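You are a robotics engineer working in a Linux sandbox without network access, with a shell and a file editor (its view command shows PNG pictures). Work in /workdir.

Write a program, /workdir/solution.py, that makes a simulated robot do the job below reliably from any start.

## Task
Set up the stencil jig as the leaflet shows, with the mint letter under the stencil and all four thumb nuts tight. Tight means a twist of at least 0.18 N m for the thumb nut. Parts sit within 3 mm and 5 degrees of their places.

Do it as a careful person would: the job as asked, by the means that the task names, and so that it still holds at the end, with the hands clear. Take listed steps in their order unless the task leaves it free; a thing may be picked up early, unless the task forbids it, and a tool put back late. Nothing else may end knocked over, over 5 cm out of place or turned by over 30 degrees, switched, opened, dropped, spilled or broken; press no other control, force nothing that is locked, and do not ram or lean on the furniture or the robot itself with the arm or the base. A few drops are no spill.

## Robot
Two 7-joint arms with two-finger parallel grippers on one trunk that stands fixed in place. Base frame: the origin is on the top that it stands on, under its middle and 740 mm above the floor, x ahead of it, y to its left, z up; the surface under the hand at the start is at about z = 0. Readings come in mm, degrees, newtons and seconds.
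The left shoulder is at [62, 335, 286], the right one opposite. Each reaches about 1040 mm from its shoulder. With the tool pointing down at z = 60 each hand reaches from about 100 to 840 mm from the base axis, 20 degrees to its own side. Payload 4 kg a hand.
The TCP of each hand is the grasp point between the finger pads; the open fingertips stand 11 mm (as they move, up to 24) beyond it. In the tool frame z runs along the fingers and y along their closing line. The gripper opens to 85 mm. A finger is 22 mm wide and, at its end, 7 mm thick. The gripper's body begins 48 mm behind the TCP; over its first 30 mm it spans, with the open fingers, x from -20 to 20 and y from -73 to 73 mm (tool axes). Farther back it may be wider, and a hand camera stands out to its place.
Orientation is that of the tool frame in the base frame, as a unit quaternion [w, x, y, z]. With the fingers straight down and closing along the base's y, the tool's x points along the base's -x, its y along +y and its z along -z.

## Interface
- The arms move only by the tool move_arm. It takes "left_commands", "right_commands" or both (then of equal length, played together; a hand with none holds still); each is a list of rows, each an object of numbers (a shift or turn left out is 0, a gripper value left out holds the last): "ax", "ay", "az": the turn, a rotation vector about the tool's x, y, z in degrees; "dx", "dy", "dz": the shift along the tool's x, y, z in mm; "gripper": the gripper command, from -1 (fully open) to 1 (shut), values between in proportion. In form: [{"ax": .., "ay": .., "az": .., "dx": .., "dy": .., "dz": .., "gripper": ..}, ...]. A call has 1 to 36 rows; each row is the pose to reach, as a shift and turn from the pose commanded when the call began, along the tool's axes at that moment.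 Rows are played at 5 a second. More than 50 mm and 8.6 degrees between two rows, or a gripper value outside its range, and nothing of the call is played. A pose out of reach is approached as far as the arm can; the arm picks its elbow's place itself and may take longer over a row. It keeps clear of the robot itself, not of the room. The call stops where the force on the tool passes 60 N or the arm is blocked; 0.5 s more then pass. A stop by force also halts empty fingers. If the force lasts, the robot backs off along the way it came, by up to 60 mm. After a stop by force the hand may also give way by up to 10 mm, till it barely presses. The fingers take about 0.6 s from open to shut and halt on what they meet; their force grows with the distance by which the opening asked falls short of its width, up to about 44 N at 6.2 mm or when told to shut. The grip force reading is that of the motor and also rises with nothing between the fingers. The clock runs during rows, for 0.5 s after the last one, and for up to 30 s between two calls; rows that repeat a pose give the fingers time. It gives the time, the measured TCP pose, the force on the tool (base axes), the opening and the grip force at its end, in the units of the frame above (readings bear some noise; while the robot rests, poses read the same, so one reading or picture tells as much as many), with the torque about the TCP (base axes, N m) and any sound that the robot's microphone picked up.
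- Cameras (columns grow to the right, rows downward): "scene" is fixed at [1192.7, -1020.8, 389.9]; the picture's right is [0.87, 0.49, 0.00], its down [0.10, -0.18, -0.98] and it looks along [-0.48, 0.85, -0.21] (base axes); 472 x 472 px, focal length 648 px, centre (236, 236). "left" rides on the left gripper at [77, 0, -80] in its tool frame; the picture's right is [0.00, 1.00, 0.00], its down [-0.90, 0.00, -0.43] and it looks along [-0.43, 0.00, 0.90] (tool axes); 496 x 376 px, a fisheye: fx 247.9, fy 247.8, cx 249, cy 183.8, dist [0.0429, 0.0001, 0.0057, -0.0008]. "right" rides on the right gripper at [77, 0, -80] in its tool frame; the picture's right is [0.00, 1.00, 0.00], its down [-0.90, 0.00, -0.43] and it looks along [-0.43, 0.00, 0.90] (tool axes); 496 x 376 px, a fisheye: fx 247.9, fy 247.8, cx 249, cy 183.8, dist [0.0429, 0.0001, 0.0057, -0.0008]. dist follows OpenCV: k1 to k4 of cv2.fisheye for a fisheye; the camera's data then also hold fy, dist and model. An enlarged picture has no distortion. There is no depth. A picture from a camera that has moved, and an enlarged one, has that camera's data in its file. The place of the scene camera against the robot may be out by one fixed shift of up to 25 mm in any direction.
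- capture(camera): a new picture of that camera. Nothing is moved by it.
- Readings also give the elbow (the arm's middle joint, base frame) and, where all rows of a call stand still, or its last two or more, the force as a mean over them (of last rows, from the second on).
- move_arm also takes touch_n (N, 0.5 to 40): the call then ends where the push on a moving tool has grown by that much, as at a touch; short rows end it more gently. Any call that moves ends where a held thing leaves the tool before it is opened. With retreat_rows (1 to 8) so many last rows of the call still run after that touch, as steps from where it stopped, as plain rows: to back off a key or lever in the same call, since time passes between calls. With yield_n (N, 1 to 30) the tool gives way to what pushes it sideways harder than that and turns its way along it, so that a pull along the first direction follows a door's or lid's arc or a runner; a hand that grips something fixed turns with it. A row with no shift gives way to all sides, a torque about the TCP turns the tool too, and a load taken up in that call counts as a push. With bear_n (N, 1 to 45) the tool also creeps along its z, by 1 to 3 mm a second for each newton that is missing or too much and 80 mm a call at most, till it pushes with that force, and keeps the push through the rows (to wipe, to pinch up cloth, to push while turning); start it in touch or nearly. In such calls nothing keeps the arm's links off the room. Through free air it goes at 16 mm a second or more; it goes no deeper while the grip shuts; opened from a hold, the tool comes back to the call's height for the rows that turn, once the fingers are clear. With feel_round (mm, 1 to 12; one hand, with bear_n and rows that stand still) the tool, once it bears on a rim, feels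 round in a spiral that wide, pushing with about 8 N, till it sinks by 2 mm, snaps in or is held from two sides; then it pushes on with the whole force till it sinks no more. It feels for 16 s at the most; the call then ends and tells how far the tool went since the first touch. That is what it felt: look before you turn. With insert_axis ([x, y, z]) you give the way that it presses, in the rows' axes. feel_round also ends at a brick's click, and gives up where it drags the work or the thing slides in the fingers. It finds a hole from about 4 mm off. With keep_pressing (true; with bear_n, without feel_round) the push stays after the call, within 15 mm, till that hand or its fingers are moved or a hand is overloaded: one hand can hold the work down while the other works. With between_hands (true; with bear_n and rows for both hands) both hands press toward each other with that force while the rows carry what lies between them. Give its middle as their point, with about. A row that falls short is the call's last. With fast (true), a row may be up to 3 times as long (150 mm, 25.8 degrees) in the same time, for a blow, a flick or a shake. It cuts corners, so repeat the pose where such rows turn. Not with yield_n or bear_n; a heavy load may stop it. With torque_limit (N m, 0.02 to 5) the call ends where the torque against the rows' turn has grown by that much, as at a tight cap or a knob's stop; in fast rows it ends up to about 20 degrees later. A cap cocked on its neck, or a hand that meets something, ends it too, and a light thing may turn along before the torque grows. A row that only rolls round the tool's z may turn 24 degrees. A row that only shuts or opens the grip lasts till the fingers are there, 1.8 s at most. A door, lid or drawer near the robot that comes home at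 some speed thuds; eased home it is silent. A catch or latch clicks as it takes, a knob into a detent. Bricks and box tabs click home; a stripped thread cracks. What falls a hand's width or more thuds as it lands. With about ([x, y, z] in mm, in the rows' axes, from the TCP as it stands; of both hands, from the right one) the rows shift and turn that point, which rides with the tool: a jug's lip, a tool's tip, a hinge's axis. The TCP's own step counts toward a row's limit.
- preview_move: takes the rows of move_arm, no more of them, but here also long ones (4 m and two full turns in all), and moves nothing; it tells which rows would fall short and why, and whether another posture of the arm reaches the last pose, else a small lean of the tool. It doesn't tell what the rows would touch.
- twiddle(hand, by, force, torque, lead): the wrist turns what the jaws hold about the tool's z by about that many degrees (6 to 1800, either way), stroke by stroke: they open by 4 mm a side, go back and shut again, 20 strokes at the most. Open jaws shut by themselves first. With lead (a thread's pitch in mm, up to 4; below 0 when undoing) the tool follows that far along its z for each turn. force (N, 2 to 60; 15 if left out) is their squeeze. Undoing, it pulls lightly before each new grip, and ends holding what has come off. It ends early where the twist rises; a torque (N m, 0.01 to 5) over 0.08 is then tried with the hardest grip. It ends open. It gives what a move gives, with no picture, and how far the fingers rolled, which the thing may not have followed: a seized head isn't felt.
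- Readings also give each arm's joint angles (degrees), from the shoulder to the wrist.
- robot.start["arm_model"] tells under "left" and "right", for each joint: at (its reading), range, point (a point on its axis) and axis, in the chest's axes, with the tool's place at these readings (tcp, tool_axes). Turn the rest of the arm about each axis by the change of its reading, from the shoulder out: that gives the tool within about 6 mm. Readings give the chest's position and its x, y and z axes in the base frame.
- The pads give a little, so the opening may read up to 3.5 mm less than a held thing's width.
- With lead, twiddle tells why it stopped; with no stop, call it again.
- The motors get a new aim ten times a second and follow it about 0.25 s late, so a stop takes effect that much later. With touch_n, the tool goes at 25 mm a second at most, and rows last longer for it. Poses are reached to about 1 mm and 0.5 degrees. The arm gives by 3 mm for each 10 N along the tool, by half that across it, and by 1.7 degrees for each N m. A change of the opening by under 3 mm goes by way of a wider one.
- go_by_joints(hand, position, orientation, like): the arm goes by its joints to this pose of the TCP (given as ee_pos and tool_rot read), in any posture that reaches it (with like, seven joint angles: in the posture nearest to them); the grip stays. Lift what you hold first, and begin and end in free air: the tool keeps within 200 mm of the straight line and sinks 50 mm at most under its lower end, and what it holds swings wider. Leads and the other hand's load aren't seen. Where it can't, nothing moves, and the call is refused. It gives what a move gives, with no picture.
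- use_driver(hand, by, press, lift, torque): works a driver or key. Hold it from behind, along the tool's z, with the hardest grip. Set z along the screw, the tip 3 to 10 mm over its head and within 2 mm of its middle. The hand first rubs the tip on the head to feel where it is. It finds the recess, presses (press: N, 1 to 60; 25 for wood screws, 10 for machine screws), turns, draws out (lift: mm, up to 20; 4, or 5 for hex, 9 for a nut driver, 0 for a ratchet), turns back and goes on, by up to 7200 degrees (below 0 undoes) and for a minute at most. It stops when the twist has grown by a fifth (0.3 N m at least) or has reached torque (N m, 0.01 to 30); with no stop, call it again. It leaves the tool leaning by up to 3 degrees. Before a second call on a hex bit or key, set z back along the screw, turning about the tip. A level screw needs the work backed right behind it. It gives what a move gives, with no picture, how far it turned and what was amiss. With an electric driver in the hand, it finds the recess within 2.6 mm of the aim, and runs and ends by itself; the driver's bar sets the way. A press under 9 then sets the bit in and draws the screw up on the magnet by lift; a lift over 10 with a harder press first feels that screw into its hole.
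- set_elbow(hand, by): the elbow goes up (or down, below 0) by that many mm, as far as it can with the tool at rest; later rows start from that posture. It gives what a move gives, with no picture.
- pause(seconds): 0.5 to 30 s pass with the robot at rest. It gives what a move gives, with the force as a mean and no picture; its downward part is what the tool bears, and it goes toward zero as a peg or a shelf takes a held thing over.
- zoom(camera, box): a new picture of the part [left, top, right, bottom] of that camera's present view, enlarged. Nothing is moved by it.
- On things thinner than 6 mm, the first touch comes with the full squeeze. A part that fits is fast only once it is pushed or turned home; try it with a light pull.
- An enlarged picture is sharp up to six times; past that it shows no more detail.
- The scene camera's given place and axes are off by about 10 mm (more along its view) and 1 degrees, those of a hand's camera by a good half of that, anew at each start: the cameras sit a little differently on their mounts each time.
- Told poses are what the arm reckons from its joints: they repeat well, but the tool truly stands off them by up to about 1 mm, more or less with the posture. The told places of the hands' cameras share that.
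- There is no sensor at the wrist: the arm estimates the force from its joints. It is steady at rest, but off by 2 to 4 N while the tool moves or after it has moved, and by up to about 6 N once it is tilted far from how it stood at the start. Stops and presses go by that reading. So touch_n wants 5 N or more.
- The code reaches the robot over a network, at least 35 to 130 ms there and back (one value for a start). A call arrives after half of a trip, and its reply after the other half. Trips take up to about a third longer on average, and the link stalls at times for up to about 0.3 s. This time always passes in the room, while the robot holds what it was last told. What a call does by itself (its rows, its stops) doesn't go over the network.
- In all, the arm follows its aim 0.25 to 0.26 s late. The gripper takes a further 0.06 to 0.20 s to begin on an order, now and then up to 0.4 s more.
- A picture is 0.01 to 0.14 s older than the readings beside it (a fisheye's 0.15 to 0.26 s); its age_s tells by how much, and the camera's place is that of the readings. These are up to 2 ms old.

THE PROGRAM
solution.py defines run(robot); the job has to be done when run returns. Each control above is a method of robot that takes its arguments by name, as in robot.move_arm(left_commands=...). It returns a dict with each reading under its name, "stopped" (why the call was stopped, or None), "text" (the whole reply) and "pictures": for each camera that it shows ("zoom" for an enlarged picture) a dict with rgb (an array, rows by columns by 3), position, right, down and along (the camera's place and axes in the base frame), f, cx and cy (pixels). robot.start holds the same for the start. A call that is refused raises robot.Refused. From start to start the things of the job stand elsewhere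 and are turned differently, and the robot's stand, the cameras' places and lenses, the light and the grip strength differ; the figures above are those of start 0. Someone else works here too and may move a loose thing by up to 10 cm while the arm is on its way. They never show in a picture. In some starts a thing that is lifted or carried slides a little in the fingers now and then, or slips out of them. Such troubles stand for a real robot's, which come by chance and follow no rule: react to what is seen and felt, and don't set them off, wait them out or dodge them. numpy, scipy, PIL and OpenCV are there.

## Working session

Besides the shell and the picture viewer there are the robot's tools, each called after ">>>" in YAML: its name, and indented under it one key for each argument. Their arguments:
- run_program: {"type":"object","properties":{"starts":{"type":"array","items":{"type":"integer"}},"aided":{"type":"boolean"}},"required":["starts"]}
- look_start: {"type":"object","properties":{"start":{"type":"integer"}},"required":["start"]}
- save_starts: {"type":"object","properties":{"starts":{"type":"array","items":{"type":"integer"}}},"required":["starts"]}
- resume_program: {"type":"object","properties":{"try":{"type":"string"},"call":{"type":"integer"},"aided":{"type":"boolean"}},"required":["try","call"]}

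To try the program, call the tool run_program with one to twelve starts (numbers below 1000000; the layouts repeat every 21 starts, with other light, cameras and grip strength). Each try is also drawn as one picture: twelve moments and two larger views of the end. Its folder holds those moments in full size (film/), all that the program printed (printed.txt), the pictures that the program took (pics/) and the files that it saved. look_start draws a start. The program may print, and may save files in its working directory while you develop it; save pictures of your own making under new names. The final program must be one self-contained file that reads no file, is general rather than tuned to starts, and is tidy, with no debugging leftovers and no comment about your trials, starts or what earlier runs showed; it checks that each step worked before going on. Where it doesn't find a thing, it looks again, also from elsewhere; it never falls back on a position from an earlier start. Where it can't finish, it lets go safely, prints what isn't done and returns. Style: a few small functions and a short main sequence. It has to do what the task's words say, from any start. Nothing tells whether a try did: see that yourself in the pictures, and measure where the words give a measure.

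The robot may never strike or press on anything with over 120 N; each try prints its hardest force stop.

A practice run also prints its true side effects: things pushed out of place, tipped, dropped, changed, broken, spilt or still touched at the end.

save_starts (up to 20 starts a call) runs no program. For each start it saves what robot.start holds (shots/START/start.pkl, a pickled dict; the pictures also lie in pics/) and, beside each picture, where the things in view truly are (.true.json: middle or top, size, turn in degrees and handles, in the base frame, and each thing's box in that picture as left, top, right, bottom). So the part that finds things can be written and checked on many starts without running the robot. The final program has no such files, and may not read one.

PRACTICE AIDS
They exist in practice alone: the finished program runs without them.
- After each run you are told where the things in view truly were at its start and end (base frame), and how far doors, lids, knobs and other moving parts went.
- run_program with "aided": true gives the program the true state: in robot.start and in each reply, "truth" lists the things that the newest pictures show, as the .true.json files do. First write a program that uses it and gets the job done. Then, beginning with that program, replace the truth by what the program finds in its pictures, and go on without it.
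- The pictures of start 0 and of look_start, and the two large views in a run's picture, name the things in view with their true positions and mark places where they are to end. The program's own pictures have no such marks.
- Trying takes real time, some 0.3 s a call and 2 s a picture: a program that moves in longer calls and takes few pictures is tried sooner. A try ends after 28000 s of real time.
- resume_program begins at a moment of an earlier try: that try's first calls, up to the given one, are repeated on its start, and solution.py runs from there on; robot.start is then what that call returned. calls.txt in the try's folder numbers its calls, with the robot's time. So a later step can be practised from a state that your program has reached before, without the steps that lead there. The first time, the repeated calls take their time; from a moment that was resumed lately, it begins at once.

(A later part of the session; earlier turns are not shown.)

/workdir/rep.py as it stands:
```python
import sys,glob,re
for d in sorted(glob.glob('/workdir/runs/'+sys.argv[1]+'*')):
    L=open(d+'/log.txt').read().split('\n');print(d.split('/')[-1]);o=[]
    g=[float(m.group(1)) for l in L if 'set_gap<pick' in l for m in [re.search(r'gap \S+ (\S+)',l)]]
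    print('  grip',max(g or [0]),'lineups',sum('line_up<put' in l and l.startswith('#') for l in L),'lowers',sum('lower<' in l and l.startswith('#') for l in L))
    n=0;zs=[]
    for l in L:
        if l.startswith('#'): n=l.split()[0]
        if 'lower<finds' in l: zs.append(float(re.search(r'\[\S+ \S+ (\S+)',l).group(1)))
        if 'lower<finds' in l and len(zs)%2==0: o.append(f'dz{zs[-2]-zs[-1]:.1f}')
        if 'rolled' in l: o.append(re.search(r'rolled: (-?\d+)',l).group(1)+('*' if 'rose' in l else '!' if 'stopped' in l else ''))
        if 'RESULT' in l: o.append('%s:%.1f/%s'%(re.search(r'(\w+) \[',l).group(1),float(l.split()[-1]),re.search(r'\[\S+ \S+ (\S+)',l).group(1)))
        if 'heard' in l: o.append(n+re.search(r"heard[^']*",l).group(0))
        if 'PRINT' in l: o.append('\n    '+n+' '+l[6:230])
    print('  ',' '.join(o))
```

>>> run_program:
  starts: [134,136,138,139,142,144,146,127,130,132,137,141]

```text
start 134: the program ran to its end; ended at 1154 s after 304 calls; force stops 0; side effects: none; picture: runs/029_start134/film.png
truly, at the start (base frame, mm): stencil jig middle [460.0, -30.0, 33.0], turned 90.0 degrees; side rail middle [412.0, 162.0, 9.0], turned 89.0 degrees; end stop middle [319.0, 286.0, 8.0], turned 92.0 degrees; side rail middle [461.0, 229.0, 9.0], turned 94.0 degrees; end stop middle [428.0, 325.0, 8.0], turned 118.0 degrees; small serif letter middle [318.0, -420.0, 9.0], turned 104.0 degrees; stencil frame middle [473.0, -259.0, 7.0], turned 87.0 degrees; thumb nut middle [644.0, -215.0, 10.0], turned 113.0 degrees; thumb nut middle [625.0, -113.0, 10.0], turned 61.0 degrees; thumb nut middle [607.0, 77.0, 10.0], turned 83.0 degrees; thumb nut middle [612.0, 185.0, 10.0], turned 113.0 degrees; leaflet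 middle [170.0, -3.0, 133.0], turned 89.0 degrees
truly, at the end (base frame, mm): stencil jig middle [460.0, -31.0, 33.0], turned 90.0 degrees; side rail middle [460.0, -91.0, 35.0], turned 90.0 degrees; side rail middle [460.0, 31.0, 35.0], turned 90.0 degrees; end stop middle [532.0, -30.0, 34.0], turned 90.0 degrees; small serif letter middle [461.0, -30.0, 35.0], turned 90.0 degrees; stencil frame middle [460.0, -30.0, 50.0], turned 90.0 degrees; thumb nut middle [540.0, -91.0, 66.0], turned 79.0 degrees; thumb nut middle [380.0, -92.0, 66.0], turned 32.0 degrees; thumb nut middle [540.0, 31.0, 66.0], turned 39.0 degrees; thumb nut middle [380.0, 30.0, 66.0], turned 85.0 degrees

start 136: the program ran to its end; ended at 1166 s after 291 calls; force stops 0; side effects: none; picture: runs/029_start136/film.png
truly, at the start (base frame, mm): stencil jig middle [460.0, -30.0, 33.0], turned 90.0 degrees; side rail middle [463.0, 162.0, 9.0], turned 87.0 degrees; end stop middle [498.0, 327.0, 8.0], turned 106.0 degrees; side rail middle [468.0, 236.0, 9.0], turned 89.0 degrees; end stop middle [374.0, 337.0, 8.0], turned 77.0 degrees; small serif letter middle [342.0, -404.0, 9.0], turned 83.0 degrees; stencil frame middle [442.0, -252.0, 7.0], turned 88.0 degrees; thumb nut middle [571.0, -253.0, 10.0], turned 84.0 degrees; thumb nut middle [615.0, -151.0, 10.0], turned 127.0 degrees; thumb nut middle [617.0, 21.0, 10.0], turned 88.0 degrees; thumb nut middle [641.0, 82.0, 10.0], turned 120.0 degrees; leaflet middle [221.0, 38.0, 133.0], turned 90.0 degrees
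truly, at the end (base frame, mm): stencil jig middle [461.0, -31.0, 33.0], turned 90.0 degrees; side rail middle [461.0, -92.0, 35.0], turned 90.0 degrees; end stop middle [533.0, -31.0, 34.0], turned 90.0 degrees; side rail middle [462.0, 30.0, 35.0], turned 89.0 degrees; small serif letter middle [461.0, -30.0, 35.0], turned 90.0 degrees; stencil frame middle [461.0, -30.0, 50.0], turned 90.0 degrees; thumb nut middle [540.0, -92.0, 66.0], turned 48.0 degrees; thumb nut middle [380.0, -91.0, 66.0], turned 95.0 degrees; thumb nut middle [541.0, 30.0, 66.0], turned 49.0 degrees; thumb nut middle [381.0, 31.0, 66.0], turned 85.0 degrees

start 138: the program ran to its end; ended at 1160 s after 297 calls; force stops 0; side effects: none; picture: runs/029_start138/film.png
truly, at the start (base frame, mm): stencil jig middle [460.0, -30.0, 33.0], turned 90.0 degrees; side rail middle [446.0, 136.0, 9.0], turned 94.0 degrees; end stop middle [529.0, 293.0, 8.0], turned 52.0 degrees; side rail middle [459.0, 222.0, 9.0], turned 88.0 degrees; end stop middle [353.0, 307.0, 8.0], turned 82.0 degrees; small serif letter middle [412.0, -423.0, 9.0], turned 73.0 degrees; stencil frame middle [474.0, -256.0, 7.0], turned 89.0 degrees; thumb nut middle [632.0, -250.0, 10.0], turned 78.0 degrees; thumb nut middle [621.0, -64.0, 10.0], turned 80.0 degrees; thumb nut middle [654.0, 51.0, 10.0], turned 117.0 degrees; thumb nut middle [624.0, 143.0, 10.0], turned 61.0 degrees; leaflet middle [222.0, 26.0, 133.0], turned 92.0 degrees
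truly, at the end (base frame, mm): stencil jig middle [460.0, -31.0, 33.0], turned 90.0 degrees; side rail middle [460.0, -91.0, 35.0], turned 90.0 degrees; side rail middle [460.0, 30.0, 35.0], turned 90.0 degrees; small serif letter middle [460.0, -31.0, 35.0], turned 90.0 degrees; stencil frame middle [460.0, -30.0, 50.0], turned 90.0 degrees; thumb nut middle [540.0, -92.0, 66.0], turned 37.0 degrees; thumb nut middle [380.0, -92.0, 66.0], turned 38.0 degrees; thumb nut middle [540.0, 30.0, 66.0], turned 62.0 degrees; thumb nut middle [380.0, 30.0, 66.0], turned 22.0 degrees

start 139: the program ran to its end; ended at 1191 s after 294 calls; force stops 0; side effects: none; picture: runs/029_start139/film.png
truly, at the start (base frame, mm): stencil jig middle [460.0, -30.0, 33.0], turned 90.0 degrees; side rail middle [484.0, 128.0, 9.0], turned 89.0 degrees; end stop middle [575.0, 312.0, 8.0], turned 113.0 degrees; side rail middle [464.0, 221.0, 9.0], turned 90.0 degrees; end stop middle [261.0, 270.0, 8.0], turned 69.0 degrees; small serif letter middle [542.0, -414.0, 9.0], turned 80.0 degrees; stencil frame middle [450.0, -258.0, 7.0], turned 90.0 degrees; thumb nut middle [648.0, -214.0, 10.0], turned 52.0 degrees; thumb nut middle [647.0, -53.0, 10.0], turned 117.0 degrees; thumb nut middle [649.0, 0.0, 10.0], turned 76.0 degrees; thumb nut middle [660.0, 197.0, 10.0], turned 87.0 degrees; leaflet middle [188.0, -12.0, 133.0], turned 83.0 degrees
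truly, at the end (base frame, mm): stencil jig middle [460.0, -29.0, 33.0], turned 90.0 degrees; side rail middle [460.0, -90.0, 35.0], turned 90.0 degrees; end stop middle [532.0, -30.0, 34.0], turned 90.0 degrees; side rail middle [461.0, 31.0, 35.0], turned 90.0 degrees; small serif letter middle [460.0, -29.0, 35.0], turned 90.0 degrees; stencil frame middle [461.0, -30.0, 50.0], turned 90.0 degrees; thumb nut middle [540.0, -90.0, 66.0], turned 14.0 degrees; thumb nut middle [380.0, -90.0, 66.0], turned 77.0 degrees; thumb nut middle [540.0, 32.0, 66.0], turned 35.0 degrees; thumb nut middle [380.0, 32.0, 66.0], turned 49.0 degrees

start 142: the program ran to its end; ended at 1182 s after 300 calls; force stops 0; side effects: none; picture: runs/029_start142/film.png
truly, at the start (base frame, mm): stencil jig middle [460.0, -130.0, 33.0], turned 90.0 degrees; side rail middle [440.0, 42.0, 9.0], turned 90.0 degrees; end stop middle [528.0, 212.0, 8.0], turned 61.0 degrees; side rail middle [464.0, 113.0, 9.0], turned 92.0 degrees; end stop middle [341.0, 207.0, 8.0], turned 75.0 degrees; small serif letter middle [428.0, -502.0, 9.0], turned 70.0 degrees; stencil frame middle [476.0, -345.0, 7.0], turned 92.0 degrees; thumb nut middle [624.0, -315.0, 10.0], turned 128.0 degrees; thumb nut middle [619.0, -212.0, 10.0], turned 77.0 degrees; thumb nut middle [655.0, -37.0, 10.0], turned 73.0 degrees; thumb nut middle [649.0, 72.0, 10.0], turned 112.0 degrees; leaflet middle [191.0, -13.0, 133.0], turned 88.0 degrees
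truly, at the end (base frame, mm): stencil jig middle [460.0, -130.0, 33.0], turned 90.0 degrees; side rail middle [460.0, -191.0, 35.0], turned 90.0 degrees; side rail middle [460.0, -69.0, 35.0], turned 90.0 degrees; small serif letter middle [460.0, -130.0, 35.0], turned 90.0 degrees; stencil frame middle [460.0, -130.0, 50.0], turned 90.0 degrees; thumb nut middle [540.0, -191.0, 66.0], turned 85.0 degrees; thumb nut middle [380.0, -191.0, 66.0], turned 25.0 degrees; thumb nut middle [540.0, -69.0, 66.0], turned 24.0 degrees; thumb nut middle [380.0, -69.0, 66.0], turned 66.0 degrees

start 144: the program ran to its end; ended at 1154 s after 281 calls; force stops 0; side effects: none; picture: runs/029_start144/film.png
truly, at the start (base frame, mm): stencil jig middle [460.0, 70.0, 33.0], turned 90.0 degrees; side rail middle [463.0, 248.0, 9.0], turned 96.0 degrees; end stop middle [526.0, 404.0, 8.0], turned 53.0 degrees; side rail middle [449.0, 326.0, 9.0], turned 87.0 degrees; end stop middle [272.0, 289.0, 8.0], turned 72.0 degrees; small serif letter middle [351.0, -319.0, 9.0], turned 81.0 degrees; stencil frame middle [466.0, -145.0, 7.0], turned 92.0 degrees; thumb nut middle [605.0, -138.0, 10.0], turned 118.0 degrees; thumb nut middle [649.0, 63.0, 10.0], turned 119.0 degrees; thumb nut middle [657.0, 128.0, 10.0], turned 82.0 degrees; thumb nut middle [644.0, 267.0, 10.0], turned 118.0 degrees; leaflet middle [202.0, -6.0, 133.0], turned 93.0 degrees
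truly, at the end (base frame, mm): stencil jig middle [461.0, 70.0, 33.0], turned 90.0 degrees; side rail middle [461.0, 9.0, 35.0], turned 90.0 degrees; side rail middle [462.0, 131.0, 35.0], turned 90.0 degrees; small serif letter middle [461.0, 70.0, 35.0], turned 90.0 degrees; stencil frame middle [461.0, 70.0, 50.0], turned 90.0 degrees; thumb nut middle [540.0, 8.0, 66.0], turned 67.0 degrees; thumb nut middle [380.0, 10.0, 66.0], turned 73.0 degrees; thumb nut middle [541.0, 130.0, 66.0], turned 32.0 degrees; thumb nut middle [381.0, 132.0, 66.0], turned 72.0 degrees

start 146: the program ran to its end; ended at 1632 s after 454 calls; force stops 0; side effects: none; picture: runs/029_start146/film.png
truly, at the start (base frame, mm): stencil jig middle [460.0, 70.0, 33.0], turned 90.0 degrees; side rail middle [452.0, 243.0, 9.0], turned 90.0 degrees; end stop middle [444.0, 447.0, 8.0], turned 84.0 degrees; side rail middle [384.0, 316.0, 9.0], turned 85.0 degrees; end stop middle [391.0, 399.0, 8.0], turned 110.0 degrees; small serif letter middle [459.0, -344.0, 9.0], turned 65.0 degrees; stencil frame middle [445.0, -149.0, 7.0], turned 86.0 degrees; thumb nut middle [585.0, -179.0, 10.0], turned 87.0 degrees; thumb nut middle [646.0, -6.0, 10.0], turned 105.0 degrees; thumb nut middle [652.0, 197.0, 10.0], turned 53.0 degrees; thumb nut middle [600.0, 287.0, 10.0], turned 114.0 degrees; leaflet middle [210.0, -40.0, 133.0], turned 96.0 degrees
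truly, at the end (base frame, mm): stencil jig middle [460.0, 70.0, 33.0], turned 90.0 degrees; side rail middle [460.0, 8.0, 35.0], turned 90.0 degrees; side rail middle [461.0, 131.0, 35.0], turned 90.0 degrees; end stop middle [532.0, 70.0, 34.0], turned 90.0 degrees; small serif letter middle [460.0, 70.0, 35.0], turned 90.0 degrees; stencil frame middle [460.0, 70.0, 50.0], turned 90.0 degrees; thumb nut middle [540.0, 9.0, 66.0], turned 50.0 degrees; thumb nut middle [380.0, 9.0, 66.0], turned 68.0 degrees; thumb nut middle [540.0, 131.0, 66.0], turned 15.0 degrees; thumb nut middle [380.0, 131.0, 66.0], turned 80.0 degrees
#68 Setback: the end stop has slipped out.
#86 Setback: the end stop is no longer where it was.
#137 Setback: no loose end stop can be found.
#154 Setback: the end stop is no longer where it was.
#184 Setback: the end stop is no longer where it was.

start 127: the program ran to its end; ended at 1194 s after 300 calls; force stops 0; side effects: none; picture: runs/029_start127/film.png
truly, at the start (base frame, mm): stencil jig middle [460.0, 70.0, 33.0], turned 90.0 degrees; side rail middle [422.0, 244.0, 9.0], turned 82.0 degrees; end stop middle [528.0, 450.0, 8.0], turned 105.0 degrees; side rail middle [452.0, 330.0, 9.0], turned 85.0 degrees; end stop middle [295.0, 381.0, 8.0], turned 73.0 degrees; small serif letter middle [438.0, -351.0, 9.0], turned 96.0 degrees; stencil frame middle [473.0, -157.0, 7.0], turned 89.0 degrees; thumb nut middle [621.0, -18.0, 10.0], turned 76.0 degrees; thumb nut middle [605.0, -106.0, 10.0], turned 113.0 degrees; thumb nut middle [654.0, 212.0, 10.0], turned 94.0 degrees; thumb nut middle [613.0, 143.0, 10.0], turned 74.0 degrees; leaflet middle [182.0, -16.0, 133.0], turned 95.0 degrees
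truly, at the end (base frame, mm): stencil jig middle [461.0, 70.0, 33.0], turned 90.0 degrees; side rail middle [461.0, 9.0, 35.0], turned 90.0 degrees; side rail middle [461.0, 131.0, 35.0], turned 90.0 degrees; small serif letter middle [460.0, 71.0, 35.0], turned 90.0 degrees; stencil frame middle [461.0, 70.0, 50.0], turned 90.0 degrees; thumb nut middle [380.0, 9.0, 66.0], turned 35.0 degrees; thumb nut middle [540.0, 9.0, 66.0], turned 75.0 degrees; thumb nut middle [381.0, 131.0, 66.0], turned 62.0 degrees; thumb nut middle [541.0, 131.0, 66.0], turned 32.0 degrees

start 130: the program ran to its end; ended at 1200 s after 300 calls; force stops 0; side effects: none; picture: runs/029_start130/film.png
truly, at the start (base frame, mm): stencil jig middle [460.0, 70.0, 33.0], turned 90.0 degrees; side rail middle [464.0, 251.0, 9.0], turned 92.0 degrees; end stop middle [564.0, 342.0, 8.0], turned 61.0 degrees; side rail middle [338.0, 316.0, 9.0], turned 97.0 degrees; end stop middle [496.0, 395.0, 8.0], turned 83.0 degrees; small serif letter middle [448.0, -330.0, 9.0], turned 94.0 degrees; stencil frame middle [476.0, -155.0, 7.0], turned 88.0 degrees; thumb nut middle [619.0, -141.0, 10.0], turned 58.0 degrees; thumb nut middle [611.0, -56.0, 10.0], turned 78.0 degrees; thumb nut middle [647.0, 173.0, 10.0], turned 86.0 degrees; thumb nut middle [612.0, 245.0, 10.0], turned 95.0 degrees; leaflet middle [197.0, -9.0, 133.0], turned 81.0 degrees
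truly, at the end (base frame, mm): stencil jig middle [461.0, 70.0, 33.0], turned 90.0 degrees; side rail middle [461.0, 9.0, 35.0], turned 90.0 degrees; end stop middle [532.0, 70.0, 34.0], turned 90.0 degrees; side rail middle [461.0, 131.0, 35.0], turned 89.0 degrees; small serif letter middle [461.0, 70.0, 35.0], turned 90.0 degrees; stencil frame middle [461.0, 70.0, 50.0], turned 90.0 degrees; thumb nut middle [541.0, 9.0, 66.0], turned 17.0 degrees; thumb nut middle [381.0, 132.0, 66.0], turned -105.0 degrees; thumb nut middle [381.0, 10.0, 66.0], turned 41.0 degrees; thumb nut middle [541.0, 131.0, 66.0], turned 61.0 degrees
#190 Setback: the thumb nut is no longer where it was.

start 132: the program ran to its end; ended at 1229 s after 321 calls; force stops 0; side effects: none; picture: runs/029_start132/film.png
truly, at the start (base frame, mm): stencil jig middle [460.0, -130.0, 33.0], turned 90.0 degrees; side rail middle [426.0, 40.0, 9.0], turned 101.0 degrees; end stop middle [457.0, 244.0, 8.0], turned 74.0 degrees; side rail middle [443.0, 122.0, 9.0], turned 87.0 degrees; end stop middle [348.0, 239.0, 8.0], turned 103.0 degrees; small serif letter middle [476.0, -543.0, 9.0], turned 79.0 degrees; stencil frame middle [391.0, -352.0, 7.0], turned 93.0 degrees; thumb nut middle [652.0, -351.0, 10.0], turned 90.0 degrees; thumb nut middle [580.0, -336.0, 10.0], turned 73.0 degrees; thumb nut middle [635.0, -25.0, 10.0], turned 111.0 degrees; thumb nut middle [578.0, 99.0, 10.0], turned 112.0 degrees; leaflet middle [206.0, -28.0, 133.0], turned 87.0 degrees
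truly, at the end (base frame, mm): stencil jig middle [460.0, -130.0, 33.0], turned 90.0 degrees; side rail middle [460.0, -191.0, 35.0], turned 90.0 degrees; side rail middle [461.0, -69.0, 35.0], turned 90.0 degrees; end stop middle [533.0, -130.0, 34.0], turned 90.0 degrees; small serif letter middle [461.0, -130.0, 35.0], turned 90.0 degrees; stencil frame middle [461.0, -130.0, 50.0], turned 90.0 degrees; thumb nut middle [540.0, -191.0, 66.0], turned 56.0 degrees; thumb nut middle [380.0, -191.0, 66.0], turned 34.0 degrees; thumb nut middle [540.0, -69.0, 66.0], turned 70.0 degrees; thumb nut middle [380.0, -69.0, 66.0], turned 78.0 degrees
#132 Setback: the left arm was stopped in row 7 (left hand): the held thing left the tool; the commanded pose is now the measured one.

start 137: the program ran to its end; ended at 1181 s after 306 calls; force stops 0; side effects: none; picture: runs/029_start137/film.png
truly, at the start (base frame, mm): stencil jig middle [460.0, -30.0, 33.0], turned 90.0 degrees; side rail middle [438.0, 136.0, 9.0], turned 85.0 degrees; end stop middle [476.0, 321.0, 8.0], turned 108.0 degrees; side rail middle [455.0, 223.0, 9.0], turned 89.0 degrees; end stop middle [328.0, 298.0, 8.0], turned 92.0 degrees; small serif letter middle [493.0, -422.0, 9.0], turned 81.0 degrees; stencil frame middle [433.0, -256.0, 7.0], turned 84.0 degrees; thumb nut middle [653.0, -260.0, 10.0], turned 85.0 degrees; thumb nut middle [585.0, -236.0, 10.0], turned 83.0 degrees; thumb nut middle [657.0, 53.0, 10.0], turned 108.0 degrees; thumb nut middle [597.0, 158.0, 10.0], turned 70.0 degrees; leaflet middle [213.0, 5.0, 133.0], turned 90.0 degrees
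truly, at the end (base frame, mm): stencil jig middle [461.0, -30.0, 33.0], turned 90.0 degrees; side rail middle [461.0, -92.0, 35.0], turned 90.0 degrees; end stop middle [533.0, -30.0, 34.0], turned 90.0 degrees; side rail middle [460.0, 30.0, 35.0], turned 90.0 degrees; small serif letter middle [461.0, -30.0, 35.0], turned 90.0 degrees; stencil frame middle [462.0, -31.0, 50.0], turned 90.0 degrees; thumb nut middle [541.0, -91.0, 66.0], turned 43.0 degrees; thumb nut middle [381.0, -92.0, 66.0], turned 38.0 degrees; thumb nut middle [540.0, 31.0, 66.0], turned 61.0 degrees; thumb nut middle [380.0, 30.0, 66.0], turned 35.0 degrees

start 141: the program ran to its end; ended at 1163 s after 291 calls; force stops 0; side effects: none; picture: runs/029_start141/film.png
truly, at the start (base frame, mm): stencil jig middle [460.0, -30.0, 33.0], turned 90.0 degrees; side rail middle [459.0, 133.0, 9.0], turned 97.0 degrees; end stop middle [471.0, 351.0, 8.0], turned 93.0 degrees; side rail middle [415.0, 219.0, 9.0], turned 100.0 degrees; end stop middle [334.0, 311.0, 8.0], turned 87.0 degrees; small serif letter middle [455.0, -419.0, 9.0], turned 80.0 degrees; stencil frame middle [437.0, -247.0, 7.0], turned 88.0 degrees; thumb nut middle [635.0, -256.0, 10.0], turned 86.0 degrees; thumb nut middle [616.0, -103.0, 10.0], turned 62.0 degrees; thumb nut middle [657.0, 88.0, 10.0], turned 89.0 degrees; thumb nut middle [608.0, 197.0, 10.0], turned 91.0 degrees; leaflet middle [185.0, 28.0, 133.0], turned 96.0 degrees
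truly, at the end (base frame, mm): stencil jig middle [459.0, -31.0, 33.0], turned 90.0 degrees; side rail middle [459.0, -91.0, 35.0], turned 90.0 degrees; end stop middle [531.0, -30.0, 34.0], turned 90.0 degrees; side rail middle [460.0, 30.0, 35.0], turned 90.0 degrees; small serif letter middle [459.0, -30.0, 35.0], turned 90.0 degrees; stencil frame middle [460.0, -31.0, 50.0], turned 90.0 degrees; thumb nut middle [540.0, -91.0, 66.0], turned 46.0 degrees; thumb nut middle [380.0, -92.0, 66.0], turned 18.0 degrees; thumb nut middle [539.0, 31.0, 66.0], turned 46.0 degrees; thumb nut middle [379.0, 30.0, 66.0], turned 53.0 degrees
```

```bash
cd /workdir && ls && wc -l src/*.py && python3 rep.py 029 | tail -60
```

```text
base.py
c1.py
col.py
lg.py
m1.py
m2.py
mont.py
n1.py
n2.py
nutfit.py
nutstat.py
occ.py
old
pics
rep.py
runs
shots
show.py
sil.py
solution.py
src
start0
stats.py
t1.py
t2.py
t3.py
t4.py
t5.py
t6.py
v
vis0.py
why.py
  444 src/a_vision.py
   84 src/b_arm.py
  505 src/c_job.py
   63 src/dbg.py
   79 src/x1.py
   13 src/x2.py
   15 src/x3.py
    9 src/x3h.py
    1 src/x4.py
   26 src/x5.py
   15 src/x6.py
   26 src/x7.py
   18 src/x8.py
   51 src/x9.py
   21 src/xr.py
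 1370 total
029_start127
  grip 28.2 lineups 19 lowers 14
   stop:0.9/0.59 stop:0.8/0.46 letter:0.8/-0.42 rail:0.8/0.14 rail:0.5/0.49 frame:0.7/0.25 dz2.2 810 810 549* 21* 2* nut:0.6/0.67 dz2.1 810 810 546* 2* 1* nut:0.2/1.11 dz2.2 810 810 542* 60 60 nut:0.4/0.53 dz2.4 810 810 559* 1* 1* nut:0.4/1.37
029_start130
  grip 36.2 lineups 14 lowers 14
   stop:0.8/0.47 stop:0.5/0.33 letter:0.7/-0.63 rail:0.8/0.11 rail:0.8/0.59 frame:0.6/0.01 dz2.2 810 810 555* 21* 1* nut:0.4/0.6 
    #189 Setback: the thumb nut is no longer where it was. 
    #199 EXAMINE thumb nut [608 -47 35] -> ('[0 0]', '[610.71 -55.21 19 0 0 0]') dz2.0 810 810 699* 60 60 nut:0.5/1.76 dz1.9 810 810 548* 8* 11* nut:0.5/0.52 dz2.5 810 810 555* 21* 2* nut:0.6/1.33
029_start132
  grip 25.2 lineups 19 lowers 15
   stop:0.6/-0.13 stop:0.6/-0.63 letter:0.8/-0.75 rail:0.6/0.47 
    #132 Setback: the left arm was stopped in row 7 (left hand): the held thing left the tool; the commanded pose is now the measured one. 
    #141 EXAMINE side rail [491 80 94] -> ('[0 0]', '[441.04 124.59 15.8 0.06 0.73 -1.13]') rail:0.8/0.3 frame:1.0/-0.06 dz2.3 810 810 523* 17* 17* nut:0.4/0.2 dz2.3 810 810 546* 17* 60 nut:0.2/0.49 dz2.3 810 810 543* 60 60 nut:0.2/0.28 dz2.0 810 810 561* 2* 60 nut:0.2/0.95
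029_start134
  grip 22.4 lineups 19 lowers 15
   stop:0.4/-0.89 stop:0.8/-1.19 letter:0.8/-1.05 rail:1.1/-0.42 rail:0.4/-0.3 frame:0.2/0.01 dz2.7 810 810 549* 60 60 nut:0.5/0.07 dz2.6 810 810 530* 60 60 nut:0.5/0.77 dz2.3 810 810 542* 60 60 nut:0.5/0.04 dz2.3 810 810 553* 20* 60 nut:0.1/0.11
029_start136
  grip 29.4 lineups 16 lowers 14
   stop:0.3/-0.03 stop:0.6/-0.1 letter:0.8/-0.74 rail:0.9/0.03 rail:0.6/0.26 frame:0.4/0.07 dz2.3 810 810 543* 60 60 nut:0.5/0.8 dz2.3 810 810 556* 60 60 nut:0.2/0.74 dz2.1 810 810 542* 60 60 nut:0.5/0.44 dz2.2 810 810 553* 60 60 nut:0.5/2.16
029_start137
  grip 37.3 lineups 21 lowers 14
   stop:0.7/0.14 stop:0.4/0.13 letter:0.9/-1.25 rail:0.7/-0.4 rail:0.7/0.19 frame:1.1/-0.43 dz1.9 810 810 543* 19* 1* nut:0.4/0.04 dz2.0 810 810 556* 2* 1* nut:0.0/0.44 dz2.0 810 810 542* 41* 1* nut:0.4/0.31 dz2.3 810 810 559* 7* 1* nut:0.2/0.15
029_start138
  grip 29.1 lineups 18 lowers 14
   stop:0.4/-0.27 stop:0.3/-0.27 letter:0.5/-0.66 rail:0.4/-0.38 rail:0.5/-0.01 frame:0.3/-0.15 dz2.1 810 810 549* 60 1* nut:0.2/0.06 dz2.3 810 810 556* 60 21* nut:0.3/0.73 dz2.1 810 810 542* 1* 60 nut:0.4/0.42 dz1.7 810 810 553* 60 2* nut:0.2/0.34
029_start139
  grip 30.2 lineups 15 lowers 14
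   stop:0.6/-0.72 stop:0.6/-0.9 letter:0.5/-0.66 rail:1.1/-0.41 rail:0.9/-0.72 frame:0.9/0.2 dz2.0 810 810 543* 60 1* nut:1.0/0.27 dz2.1 810 810 530* 17* 60 nut:0.2/0.33 dz2.2 810 810 555* 1* 11* nut:0.6/0.11 dz2.5 810 810 553* 60 60 nut:0.2/0.42
029_start141
  grip 37.2 lineups 16 lowers 14
   stop:0.7/-1.37 stop:0.4/-0.76 letter:0.5/-0.89 rail:0.8/-0.79 rail:0.9/-0.23 frame:0.6/-0.38 dz2.2 810 810 543* 17* 60 nut:0.6/0.2 dz2.2 810 810 556* 11* 60 nut:1.0/0.88 dz2.0 810 810 541* 17* 60 nut:1.1/0.36 dz2.0 810 810 553* 60 60 nut:0.2/0.47
029_start142
  grip 38.7 lineups 19 lowers 14
   stop:0.8/-1.02 stop:0.8/-0.74 letter:0.4/-0.98 rail:0.4/-0.29 rail:0.2/-0.83 frame:0.6/-0.29 dz2.1 810 810 563* 1* 8* nut:0.6/0.32 dz2.3 810 810 546* 21* 7* nut:0.1/0.25 dz1.9 810 810 543* 8* 60 nut:0.6/0.49 dz2.2 810 810 561* 8* 60 nut:0.4/0.9
029_start144
  grip 40.5 lineups 13 lowers 14
   stop:0.1/0.73 stop:0.4/0.24 letter:0.8/-0.81 rail:0.8/-0.01 rail:0.7/0.51 frame:0.6/-0.03 dz2.0 810 810 555* 1* 2* nut:0.4/0.2 dz2.0 810 810 546* 21* 1* nut:0.2/0.78 dz2.4 810 810 542* 10* 12* nut:0.2/0.28 dz2.1 810 810 555* 26* 0* nut:0.4/0.98
029_start146
  grip 28.2 lineups 26 lowers 14
   stop:0.5/-0.95 
    #66 Setback: the end stop has slipped out. 
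    #77 EXAMINE end stop [382 70 31] -> None 
    #83 EXAMINE end stop [375 48 18] -> ('[90 0]', '[385.22 70.21 43.79 8.67 -5.29 -90.11]') 
    #85 Setback: the end stop is no longer where it was. 
    #93 EXAMINE end stop [381 69 30] -> None 
    #99 EXAMINE end stop [377 49 19] -> None 
    #106 EXAMINE end stop [378 93 20] -> None 
    #113 EXAMINE end stop [384 54 21] -> None 
    #120 EXAMINE end stop [395 48 74] -> None 
    #133 EXAMINE end stop [377 63 23] -> None 
    #136 Setback: no loose end stop can be found. 
    #144 EXAMINE end stop [395 73 55] -> None 
    #150 EXAMINE end stop [376 94 18] -> ('[90 0]', '[391.02 71.4 40.61 3.28 0.86 -90.07]') 
    #153 Setback: the end stop is no longer where it was. 
    #161 EXAMINE end stop [381 69 30] -> None 
    #167 EXAMINE end stop [377 50 20] -> None 
    #174 EXAMINE end stop [390 70 46] -> None 
    #181 EXAMINE end stop [383 54 21] -> ('[90 0]', '[388.69 74.52 55.76 4.21 4.81 -89.95]') 
    #183 Setback: the end stop is no longer where it was. 
    #191 EXAMINE end stop [381 69 30] -> ('[0 0]', '[388.12 69.73 41.45 -7.21 7.35 -89.6]') stop:0.7/-1.08 letter:0.9/-0.97 rail:0.8/0.13 rail:0.6/-0.59 frame:0.4/0.55 dz2.2 810 810 549* 60 60 nut:0.4/0.17 dz2.5 810 810 546* 60 60 nut:0.3/0.59 dz2.1 810 810 542* 21* 1* nut:0.6/0.29 dz2.2 810 810 559* 60 60 nut:0.1/0.02
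```

```bash
cd /workdir && cat src/c_job.py
```

```text
# ---------------------------------------------------------------- getting about

LANE = 430        # x from which on a hand passes the leaflet safely


def go(arm, *goals, **options):
    stopped = arm.move(*goals, **options)
    if stopped:
        raise Failure(f"the {arm.name} arm was {stopped}")


def within_reach(arm, tool):
    """Leans the tool forward till the wrist is clear of the shoulder."""
    while arm.stretch(tool) < 245:
        tool = pose(z=0.2) @ leaning(tool, *tool[1, :2])
    return tool


def hovering(arm, x, y, z, turn):
    """A tool pose in free air, at this place or as near to it as the arm reaches with ease."""
    tool = pointing_down(x, y, z, turn)
    return pose(x=min(0, 690 - arm.stretch(tool))) @ within_reach(arm, tool)


def travel(arm, goal, lowest=130, **options):
    """Goes up while coming upright, across along the lane, and down to the goal."""
    x, y, z = arm.aim[:3, 3]
    path = [hovering(arm, x, y, max(z, lowest), heading(arm.aim)),
            at_height(goal, max(goal[2, 3], lowest))]
    if abs(goal[1, 3] - y) > 50:
        path[1:1] = [pose(x=LANE - end[0, 3]) @ end for end in path if end[0, 3] < LANE]
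    go(arm, *path, goal, settle=1, **options)


def get_ready(arm):
    """Brings the arm out to its side, elbow up and camera away from the leaflet."""
    go(arm, at_height(arm.aim, 380))
    arm.aim = pointing_down(LANE, arm.side * 380, 380)
    arm.call("go_by_joints", hand=arm.name, position=arm.aim[:3, 3].tolist(),
             orientation=[0, 1, 0, 0], like=[0, 10, 0, 80, 0, 90, 0])


def park(arm):
    spot = pointing_down(480, arm.side * 460, 290)
    if norm(numbers(inv(spot) @ arm.aim)) > 10:
        travel(arm, spot)


@dataclass(eq=False)
class Step:
    part: Part
    place: np.ndarray     # in the jig's frame


STEPS = ([Step(STOP, pose(x, 0, 16, rz=90)) for x in (72, -72)] + [Step(LETTER, pose(z=18))]
         + [Step(RAIL, pose(0, y, 18)) for y in (-61, 61)] + [Step(FRAME, pose(z=31))]
         + [Step(NUT, pose(*STUDS[k], 50)) for k in (3, 1, 0, 2)])


@dataclass
class Job:
    arm: Arm                  # the one at work
    idle: Arm
    done: list
    jig: np.ndarray = None
    home: np.ndarray = None   # a tool pose at which the present part can be set down
    setbacks: int = 0         # this and the following count within the present step
    blocked_grips: int = 0
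    turned: float = 0.0

    def use(self, side):
        """Gives the arm on this side, with the other one out of its way."""
        if side != self.arm.side:
            park(self.arm)
            self.arm, self.idle = self.idle, self.arm
        return self.arm

    def to_do(self):
        return [step for step in STEPS if step not in self.done]


# ---------------------------------------------------------------- finding things

MOUNT_LEEWAY = (10, 10, 10, 1, 1, 1)
LOOKOUTS = ((480, 300, 290, 0), (400, 300, 340, 0), (560, 130, 220, 0), (460, 330, 240, 60))


def find_jig(arm):
    for x, y, turn in ((500, 0, 0), (520, 120, -20), (470, -110, 20)):
        travel(arm, pointing_down(x, arm.side * y, 290, turn))
        view = arm.look()
        for jig in detect(JIG, [view], 0, FREE, (12,)):
            if jig[0, 3] > LANE - 100:
                return pose(*jig[:2, 3], JIG.height, rz=heading(jig)), view
    raise Failure("the jig can't be found")


def calibrate(job, side):
    """Works out the true mount of a hand's camera, and the jig's pose, from views of the jig."""
    arm = job.use(side)
    jig, view = find_jig(arm)
    views = [view]
    for y, z, turn in ((-70, 190, 0), (0, 135, -85), (0, 115, 0), (0, 135, 85), (100, 195, 0)):
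        arm.move(jig @ pointing_down(0, y * side, z, turn * side), settle=1)
        views.append(arm.look())
    for reach in (20, 3):
        jig, support = fit(JIG, views, jig, reach=reach, mount_leeway=MOUNT_LEEWAY)
    if support < 0.7:
        raise Failure(f"the {arm.name} camera's views of the jig don't agree")
    arm.mount, job.jig = view.mount, jig


def follow_jig(job, views, leeway, *covers):
    """Measures the jig anew, by those of its edges that no part hides."""
    for view in views:
        view.covers = [(step.part, job.jig @ step.place) for step in job.done] + list(covers)
    jig, support = fit(JIG, views, job.jig, leeway, 5)
    for view in views:
        view.covers = []
    if support < 0.55:
        raise Failure("the jig is not where it was")
    job.jig = jig


def in_line(view, placed, other):
    """Whether the camera sees two poses in the same direction."""
    sight, offset = (m[:3, 3] - view.camera[:3, 3] for m in (placed, other))
    return norm(np.cross(sight, offset)) < 18 * norm(sight)


def is_loose(job, part, view, placed):
    """Whether it is neither a drawing on the leaflet nor a part that is already in its place."""
    on_leaflet = placed[0, 3] < LANE - 140 and (part is NUT or abs(placed[1, 3]) < 200)
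    return not on_leaflet and not any(in_line(view, placed, job.jig @ step.place)
                                      for step in job.done if step.part is part)


def lies_on_table(part, placed):
    return placed[2, 3] < part.height + 4


def hints(job, part, view):
    """Rough poses of all that may be such a part, however it lies; those by the jig first."""
    if part is NUT:
        found = [guess for guess in candidates(NUT, view, 35) if has_its_colours(NUT, view, guess)]
    else:
        found = [placed for shape in shapes(part) for floor in FLOORS
                 for placed in detect(shape, [view], floor, ASKEW, (16, 6))]
    wood, kept = face_colour(JIG, view, job.jig), []
    for placed in found:
        if (is_loose(job, part, view, placed)
                and tint_gap(face_colour(part, view, placed), wood) > 0.035
                and not any(in_line(view, placed, other) for other in kept)):
            kept.append(placed)
    return sorted(kept, key=lambda placed: norm((placed - job.jig)[:2, 3]))


def examine(job, part, hint):
    """Takes two close looks at a part that may have fallen; gives its shape and pose, or None."""
    arm, near, views = job.use(handier_side(job, hint)), hint[:3, 3], []
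    for x in (45, -15):
        travel(arm, hovering(arm, near[0] + x, near[1], 165, heading(facing(arm, hint))), gap=50)
        view = arm.look()
        views.append(arm.look_closer(view, [near], 60) if part is NUT else view)
    found = fit_fallen_nut(views, near) if part is NUT else fit_fallen(part, views, near)
    return found if found and is_loose(job, part, view, found[1]) else None


def lookouts(job):
    """Views of the table from one place after another, the first from over the jig."""
    first = job.arm.side
    travel(job.arm, pointing_down(500, job.jig[1, 3] + first * 30, 290))
    view = job.arm.look()
    follow_jig(job, [view], LYING)
    yield view
    for x, y, z, turn in LOOKOUTS:
        for side in (first, -first):
            travel(job.use(side), pointing_down(x, job.jig[1, 3] + side * y, z, side * turn))
            yield job.arm.look()


def search(job, step):
    """Looks for the loose part for this step; gives its shape as it lies, and its pose."""
    part = step.part
    for view in lookouts(job):
        if job.setbacks:
            found = filter(None, (examine(job, part, hint) for hint in hints(job, part, view)))
        else:
            lying = sorted(detect(part, [view]), key=lambda placed: -step.place[1, 3] * placed[1, 3])
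            found = [(part, placed) for placed in lying if not overlaps(JIG, job.jig, placed[:3, 3])
                     and is_loose(job, part, view, placed)]
        for shape, placed in found:
            return shape, placed
    raise Failure(f"no loose {part.name} can be found")


def inspect(job, part, expected, leeway, reach):
    """Measures the part, and the jig along with it, from where the hand is."""
    arm = job.arm
    view = arm.look()
    points = apply(expected, part.points)
    x, y, _ = apply(inv(arm.tool), points).T
    views = [view, arm.look_closer(view, points[(x > -45) & (abs(y) < 50)])]
    placed, support = fit(part, views, expected, leeway, reach)
    if support < part.evidence:
        raise Failure(f"the {part.name} is not where it should be")
    follow_jig(job, views, (2, 2, 0, 0, 0, 0.7), (part, placed))
    return placed


# ---------------------------------------------------------------- taking a part

def handier_side(job, *poses):
    """The side whose arm reaches all these poses with the least stretch."""
    tools = [pointing_down(*m[:2, 3], 120) for m in poses]
    return min((job.arm, job.idle), key=lambda arm: max(560, *map(arm.stretch, tools))).side


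def facing(arm, placed):
    """Of the two equal poses of a part, the one that turns the camera to the arm's own side."""
    outward = np.clip(arm.side * placed[1, 3] / 5, 20, 40)
    return placed if abs(arm.side * heading(placed) - outward) <= 90 else placed @ pose(rz=180)


def grip_on(job, part):
    """The tool's pose in the part's frame; it shifts along when the fingers were blocked."""
    x, y = {RAIL: (-10, 0), FRAME: (15, 62 * job.arm.side)}.get(part, (0, 0))
    if not part.collar:
        x += (0, 0, 0.3, -0.3)[job.blocked_grips % 4] * np.max(part.outline)
    return pointing_down(x, y, part.spare - part.height + fingertip(part.width))


def grasp(job, part, placed):
    """The tool's pose for taking a part; it leans the way that a nut is tipped, or to reach far."""
    arm, tool = job.arm, placed @ grip_on(job, part)
    upright = leaning(tool, ry=np.degrees(np.arctan(tool[2, 0] / tool[2, 2])))
    options = (leaning(upright, ry=-np.clip(part.tipped[1], -20, 20)), upright,
               leaning(upright, *upright[1, :2] * -3))
    return within_reach(arm, min(options, key=lambda m: max(715, arm.stretch(m @ pose(z=-100)))))


def way_out(job, placed):
    """A pose at the part, whose x leads straight away from the jig's nearest side."""
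    x, y, _ = apply(inv(job.jig), placed[:3, 3])
    turn = 90 * np.sign(y) if abs(x) < 98 else 180 * (x < 0)
    return pose(*placed[:3, 3], rz=heading(job.jig) + turn)


def drag_clear(job, part, placed):
    """Slides a part away from the jig under the fingertips, and back from what it may meet."""
    arm, out = job.arm, way_out(job, placed)
    top, ways = (facing(arm, out @ pose(x=5)), [15]) if part.collar else (placed, [36, 18])
    on_top = within_reach(arm, top @ pointing_down(0, 0, fingertip(5)))
    go(arm, pose(z=20) @ on_top)
    arm.set_gap(5)
    arm.move(pose(z=-3) @ on_top, step=2, touch_n=6)
    arm.move(*(pose(*out[:3, 0] * way) @ arm.aim for way in ways), step=4, bear_n=7)


def reach_round(job, part, placed):
    """Brings the open fingers down round the part, looking on the way; gives the part's pose."""
    arm, views = job.arm, []
    flat = lies_on_table(part, placed)
    if flat:
        placed = pose(*placed[:2, 3], part.height, rz=heading(placed))
    room = 6 if job.blocked_grips else 12
    travel(arm, grasp(job, part, placed) @ pose(z=-100), gap=part.width + room)
    for reach, height in ((12, 25), (4, 0)):
        if not part.tipped[1]:
            views = [arm.look()] + ([] if flat else views)
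            placed, support = fit(part, views, placed,
                                  LYING if flat else FREE if part is NUT else ASKEW, reach)
            if support < part.evidence:
                raise Failure(f"the {part.name} is no longer where it was")
        goal = grasp(job, part, placed) @ pose(z=-height)
        arm.move(goal, settle=1, touch_n=10)
        if arm.tool[2, 3] - goal[2, 3] > part.height - part.spare - 5:
            if part.collar or flat and job.blocked_grips:
                drag_clear(job, part, placed)
            job.blocked_grips += 1
            raise Failure(f"the fingers don't get round the {part.name}")
    return placed


def pick(job, part, placed):
    arm = job.arm
    on_its_rim = part.tipped[1] % 180
    if part.collar and not on_its_rim:
        placed = way_out(job, placed) @ pose(rz=(0, 0, 60, -45)[job.blocked_grips % 4])
    placed = reach_round(job, part, placed if on_its_rim else facing(arm, placed))
    arm.set_gap(0)
    if abs(arm.gap - part.width) > 4:
        arm.set_gap(part.width + 12)
        raise Failure(f"the grip missed the {part.name}")
    grip = grip_on(job, part)
    squared = pose(*numbers(inv(arm.tool) @ placed @ grip) * (1, 0, 1, 0, 1, 0))
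    arm.held = squared @ inv(grip) @ pose(0, 0, 0, *part.tipped)
    if part.collar:
        job.home = pointing_down(480, job.jig[1, 3] + arm.side * 260, 26, -arm.side * 50)
    elif job.home is None or lies_on_table(part, placed) and not any(part.tipped):
        job.home = arm.aim


def check_grip(arm, part):
    if arm.gap < part.width - 5:
        raise Failure(f"the {part.name} has slipped out")
    if -arm.held[2, 2] < np.cos(np.radians({NUT: 5, STOP: 18}.get(part, 9))):
        raise Failure(f"the {part.name} is askew in the fingers")


def resting_pose(job):
    """The tool's pose for setting the held part down, leaning so that the part comes to lie flat."""
    arm = job.arm
    lean = (150 - numbers(arm.held @ pose(rx=180))[3:5]) % 360 - 150
    rx, ry = np.clip(lean, (-50, -35), (50, 70))
    options = leaning(job.home, rx, ry), leaning(job.home, -rx, ry)
    return max(options, key=lambda tool: (260 < arm.stretch(tool) < 715,
                                          norm(apply(tool, (0, 0, -100)) - job.jig[:3, 3])))


def put_back(job):
    """Frees the hand: what it holds goes back on the table, unless that is a nut on its thread."""
    arm = job.arm
    if arm.read("grip_force") < 8:
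        return
    if arm.gap > 8 and not job.turned:
        goal = resting_pose(job)
        travel(arm, pose(z=70) @ job.home, 160, step=25)
        go(arm, pose(z=60) @ goal, settle=1)
        arm.move(goal, step=2, touch_n=8)
    arm.set_gap(arm.gap + 10)
    arm.move(arm.aim @ pose(z=-30), step=10)


# ---------------------------------------------------------------- placing a part

IN_HAND = (5, 1.5, 3, 1, 4, 1.5)
NUT_IN_HAND = (5, 1.5, 0, 1, 4, 0)      # how deep it sits is felt better than seen
NUDGES = ((0, 0), (0, 0), (1.3, 0), (-1.3, 0), (0, 1.3), (0, -1.3))


def misfit(part, placed, goal):
    """The largest sideways miss at the foot of the part's holes, or else of its outline."""
    points = np.pad(np.array(part.holes or part.outline), ((0, 0), (0, 1))) - [0, 0, part.height]
    return norm((apply(placed, points) - apply(goal, points))[:, :2], axis=1).max()


def line_up(job, part, spot):
    """Brings the held part to this spot over the jig."""
    arm, leeway = job.arm, NUT_IN_HAND if part is NUT else IN_HAND
    for tolerance in np.arange(0.5, 1.5, 0.13):
        placed = inspect(job, part, arm.tool @ arm.held, leeway, 10)
        arm.held, goal = inv(arm.tool) @ placed, job.jig @ spot
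        check_grip(arm, part)
        if misfit(part, placed, goal) < tolerance and abs(placed[2, 3] - goal[2, 3]) < 2.5:
            return
        tool = goal @ inv(arm.held)
        go(arm, pose(z=5) @ tool, tool, step=15, settle=1)
    raise Failure(f"the {part.name} doesn't line up")


def lower(job, place, step):
    """Lowers the held part till it rests; gives how far it then is above its place."""
    def above():
        return (inv(job.jig @ place) @ job.arm.tool @ job.arm.held)[2, 3]

    job.arm.move(pose(z=-above() - 2) @ job.arm.aim, step=step, touch_n=9)
    return above()


def sets_down(job, place):
    return lower(job, place, 3) < 2.5


def finds_thread(job, place):
    """A nut that is on its stud sinks 2 mm deeper than one that rests on the stud's tip."""
    arm, centred = job.arm, job.arm.aim
    on_tip = STUD_HEIGHT + NUT.height - place[2, 3]
    go(arm, centred @ pose(y=4.5))
    arm.held = pose(z=lower(job, place, 1.5) - on_tip) @ arm.held
    go(arm, centred @ pose(y=4.5), centred @ pose(z=-4), centred, settle=1)
    return on_tip - lower(job, place, 1.5) > 1.1


def put(job, part, place):
    """Carries the held part over the jig and lowers it; gives whether it went into its place."""
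    arm = job.arm
    check_grip(arm, part)
    above = at_height(place, STUD_HEIGHT + 22 + part.height)
    if part is NUT:
        above[0, 3] = 50      # from over a near stud, too little of the jig is in view
    over = job.jig @ above @ inv(arm.held)
    travel(arm, over, over[2, 3] + 2.5 * tilt(arm.aim), step=25)
    check_grip(arm, part)
    entry = {STOP: PIN_HEIGHT, LETTER: STOP.height}.get(part, STUD_HEIGHT)
    for nudge in NUDGES:
        line_up(job, part, pose(*nudge) @ at_height(place, entry + 4 + part.height))
        lined_up = arm.aim
        seated = (finds_thread if part is NUT else sets_down)(job, place)
        check_grip(arm, part)
        if seated:
            return True
        go(arm, lined_up, step=8, settle=1)
    return False


def check(job, part, place):
    """Lifts the open hand off the part and sees that it is in its place."""
    go(job.arm, pose(z=45) @ job.arm.aim, step=20, settle=1)
    placed = inspect(job, part, job.jig @ place, (2, 2, 2, 1, 1, 1), 5)
    goal = job.jig @ place
    if misfit(part, placed, goal) > (1.6 if part is LETTER else 2.6) or (placed - goal)[2, 3] > 3.5:
        raise Failure(f"the {part.name} is off its place")


# ---------------------------------------------------------------- the thumb nuts

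THREAD = 1800     # a nut turns at least so far before it meets the frame
TWISTS = (0.25, 0.25, 0.25, 0.22, 0.2, 0.19)    # N m; a weak grip slips before the first of these


def nut_grip(job, place):
    return pointing_down(*apply(job.jig @ place @ grip_on(job, NUT), (0, 0, -2)))


def turn_nut(job, place, by, torque):
    """Gives whether the fingers met this torque."""
    arm = job.arm
    reply = arm.call("twiddle", hand=arm.name, by=by, torque=torque, lead=1.0)
    job.turned += reply["fingers rolled"]
    if "nothing" in str(reply["stopped"]):
        job.turned = 0
        raise Failure("the thumb nut has left its stud")
    go(arm, pointing_down(*arm.tool[:2, 3], nut_grip(job, place)[2, 3]))
    return "rose" in str(reply["stopped"])


def tighten(job, place):
    if not any(turn_nut(job, place, 810, twist) and job.turned > THREAD for twist in TWISTS):
        raise Failure("the thumb nut doesn't get tight")
    for _ in range(2):
        turn_nut(job, place, 60, 0.4)


def return_to_nut(job, place):
    """Brings the fingers back round a nut that is on its thread, and so must not be lifted."""
    travel(job.arm, pose(z=40) @ nut_grip(job, place), gap=NUT.width + 12)
    go(job.arm, nut_grip(job, place), touch_n=10)


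# ---------------------------------------------------------------- the job

def fetch(job, step):
    """Finds the step's part, takes it with the handier arm and puts it in its place."""
    shape, placed = search(job, step)
    home = placed if job.home is None else job.home
    arm = job.use(handier_side(job, placed, job.jig @ step.place if step.part is NUT else home))
    pick(job, shape, placed)
    if not put(job, shape, facing(arm, step.place)):
        if step.part is RAIL:     # the letter lies loose, and may have been pushed in the way
            job.done = [earlier for earlier in job.done if earlier.part is not LETTER]
        raise Failure(f"the {step.part.name} doesn't go down into its place")


def do_next_step(job):
    step = job.to_do()[0]
    if job.setbacks:
        job.jig = find_jig(job.arm)[0]
    if job.turned:
        return_to_nut(job, step.place)
    else:
        fetch(job, step)
    if step.part is NUT:
        tighten(job, step.place)
    else:
        job.arm.set_gap(step.part.width + 9)
    check(job, step.part, facing(job.arm, step.place))
    job.done.append(step)


def persist(job, task, *arguments):
    """Does the task, freeing the hand and trying anew after a setback; gives whether it worked."""
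    for job.setbacks in range(12):
        try:
            put_back(job)
            task(*arguments)
            job.home, job.blocked_grips, job.turned = None, 0, 0
            return True
        except Failure as trouble:
            print(f"Setback: {trouble}.")
    return False


def run(robot):
    readings = dict(robot.start)
    job = Job(Arm(robot, "right", readings), Arm(robot, "left", readings), [])
    going = (all(persist(job, get_ready, arm) for arm in (job.idle, job.arm))
             and all(persist(job, calibrate, job, side) for side in (-1, 1)))
    for _ in range(2 * len(STEPS)):
        going = going and job.to_do() and persist(job, do_next_step, job)
    persist(job, park, job.arm)
    if job.to_do():
        print("Not done:", ", ".join(step.part.name for step in job.to_do()))
```

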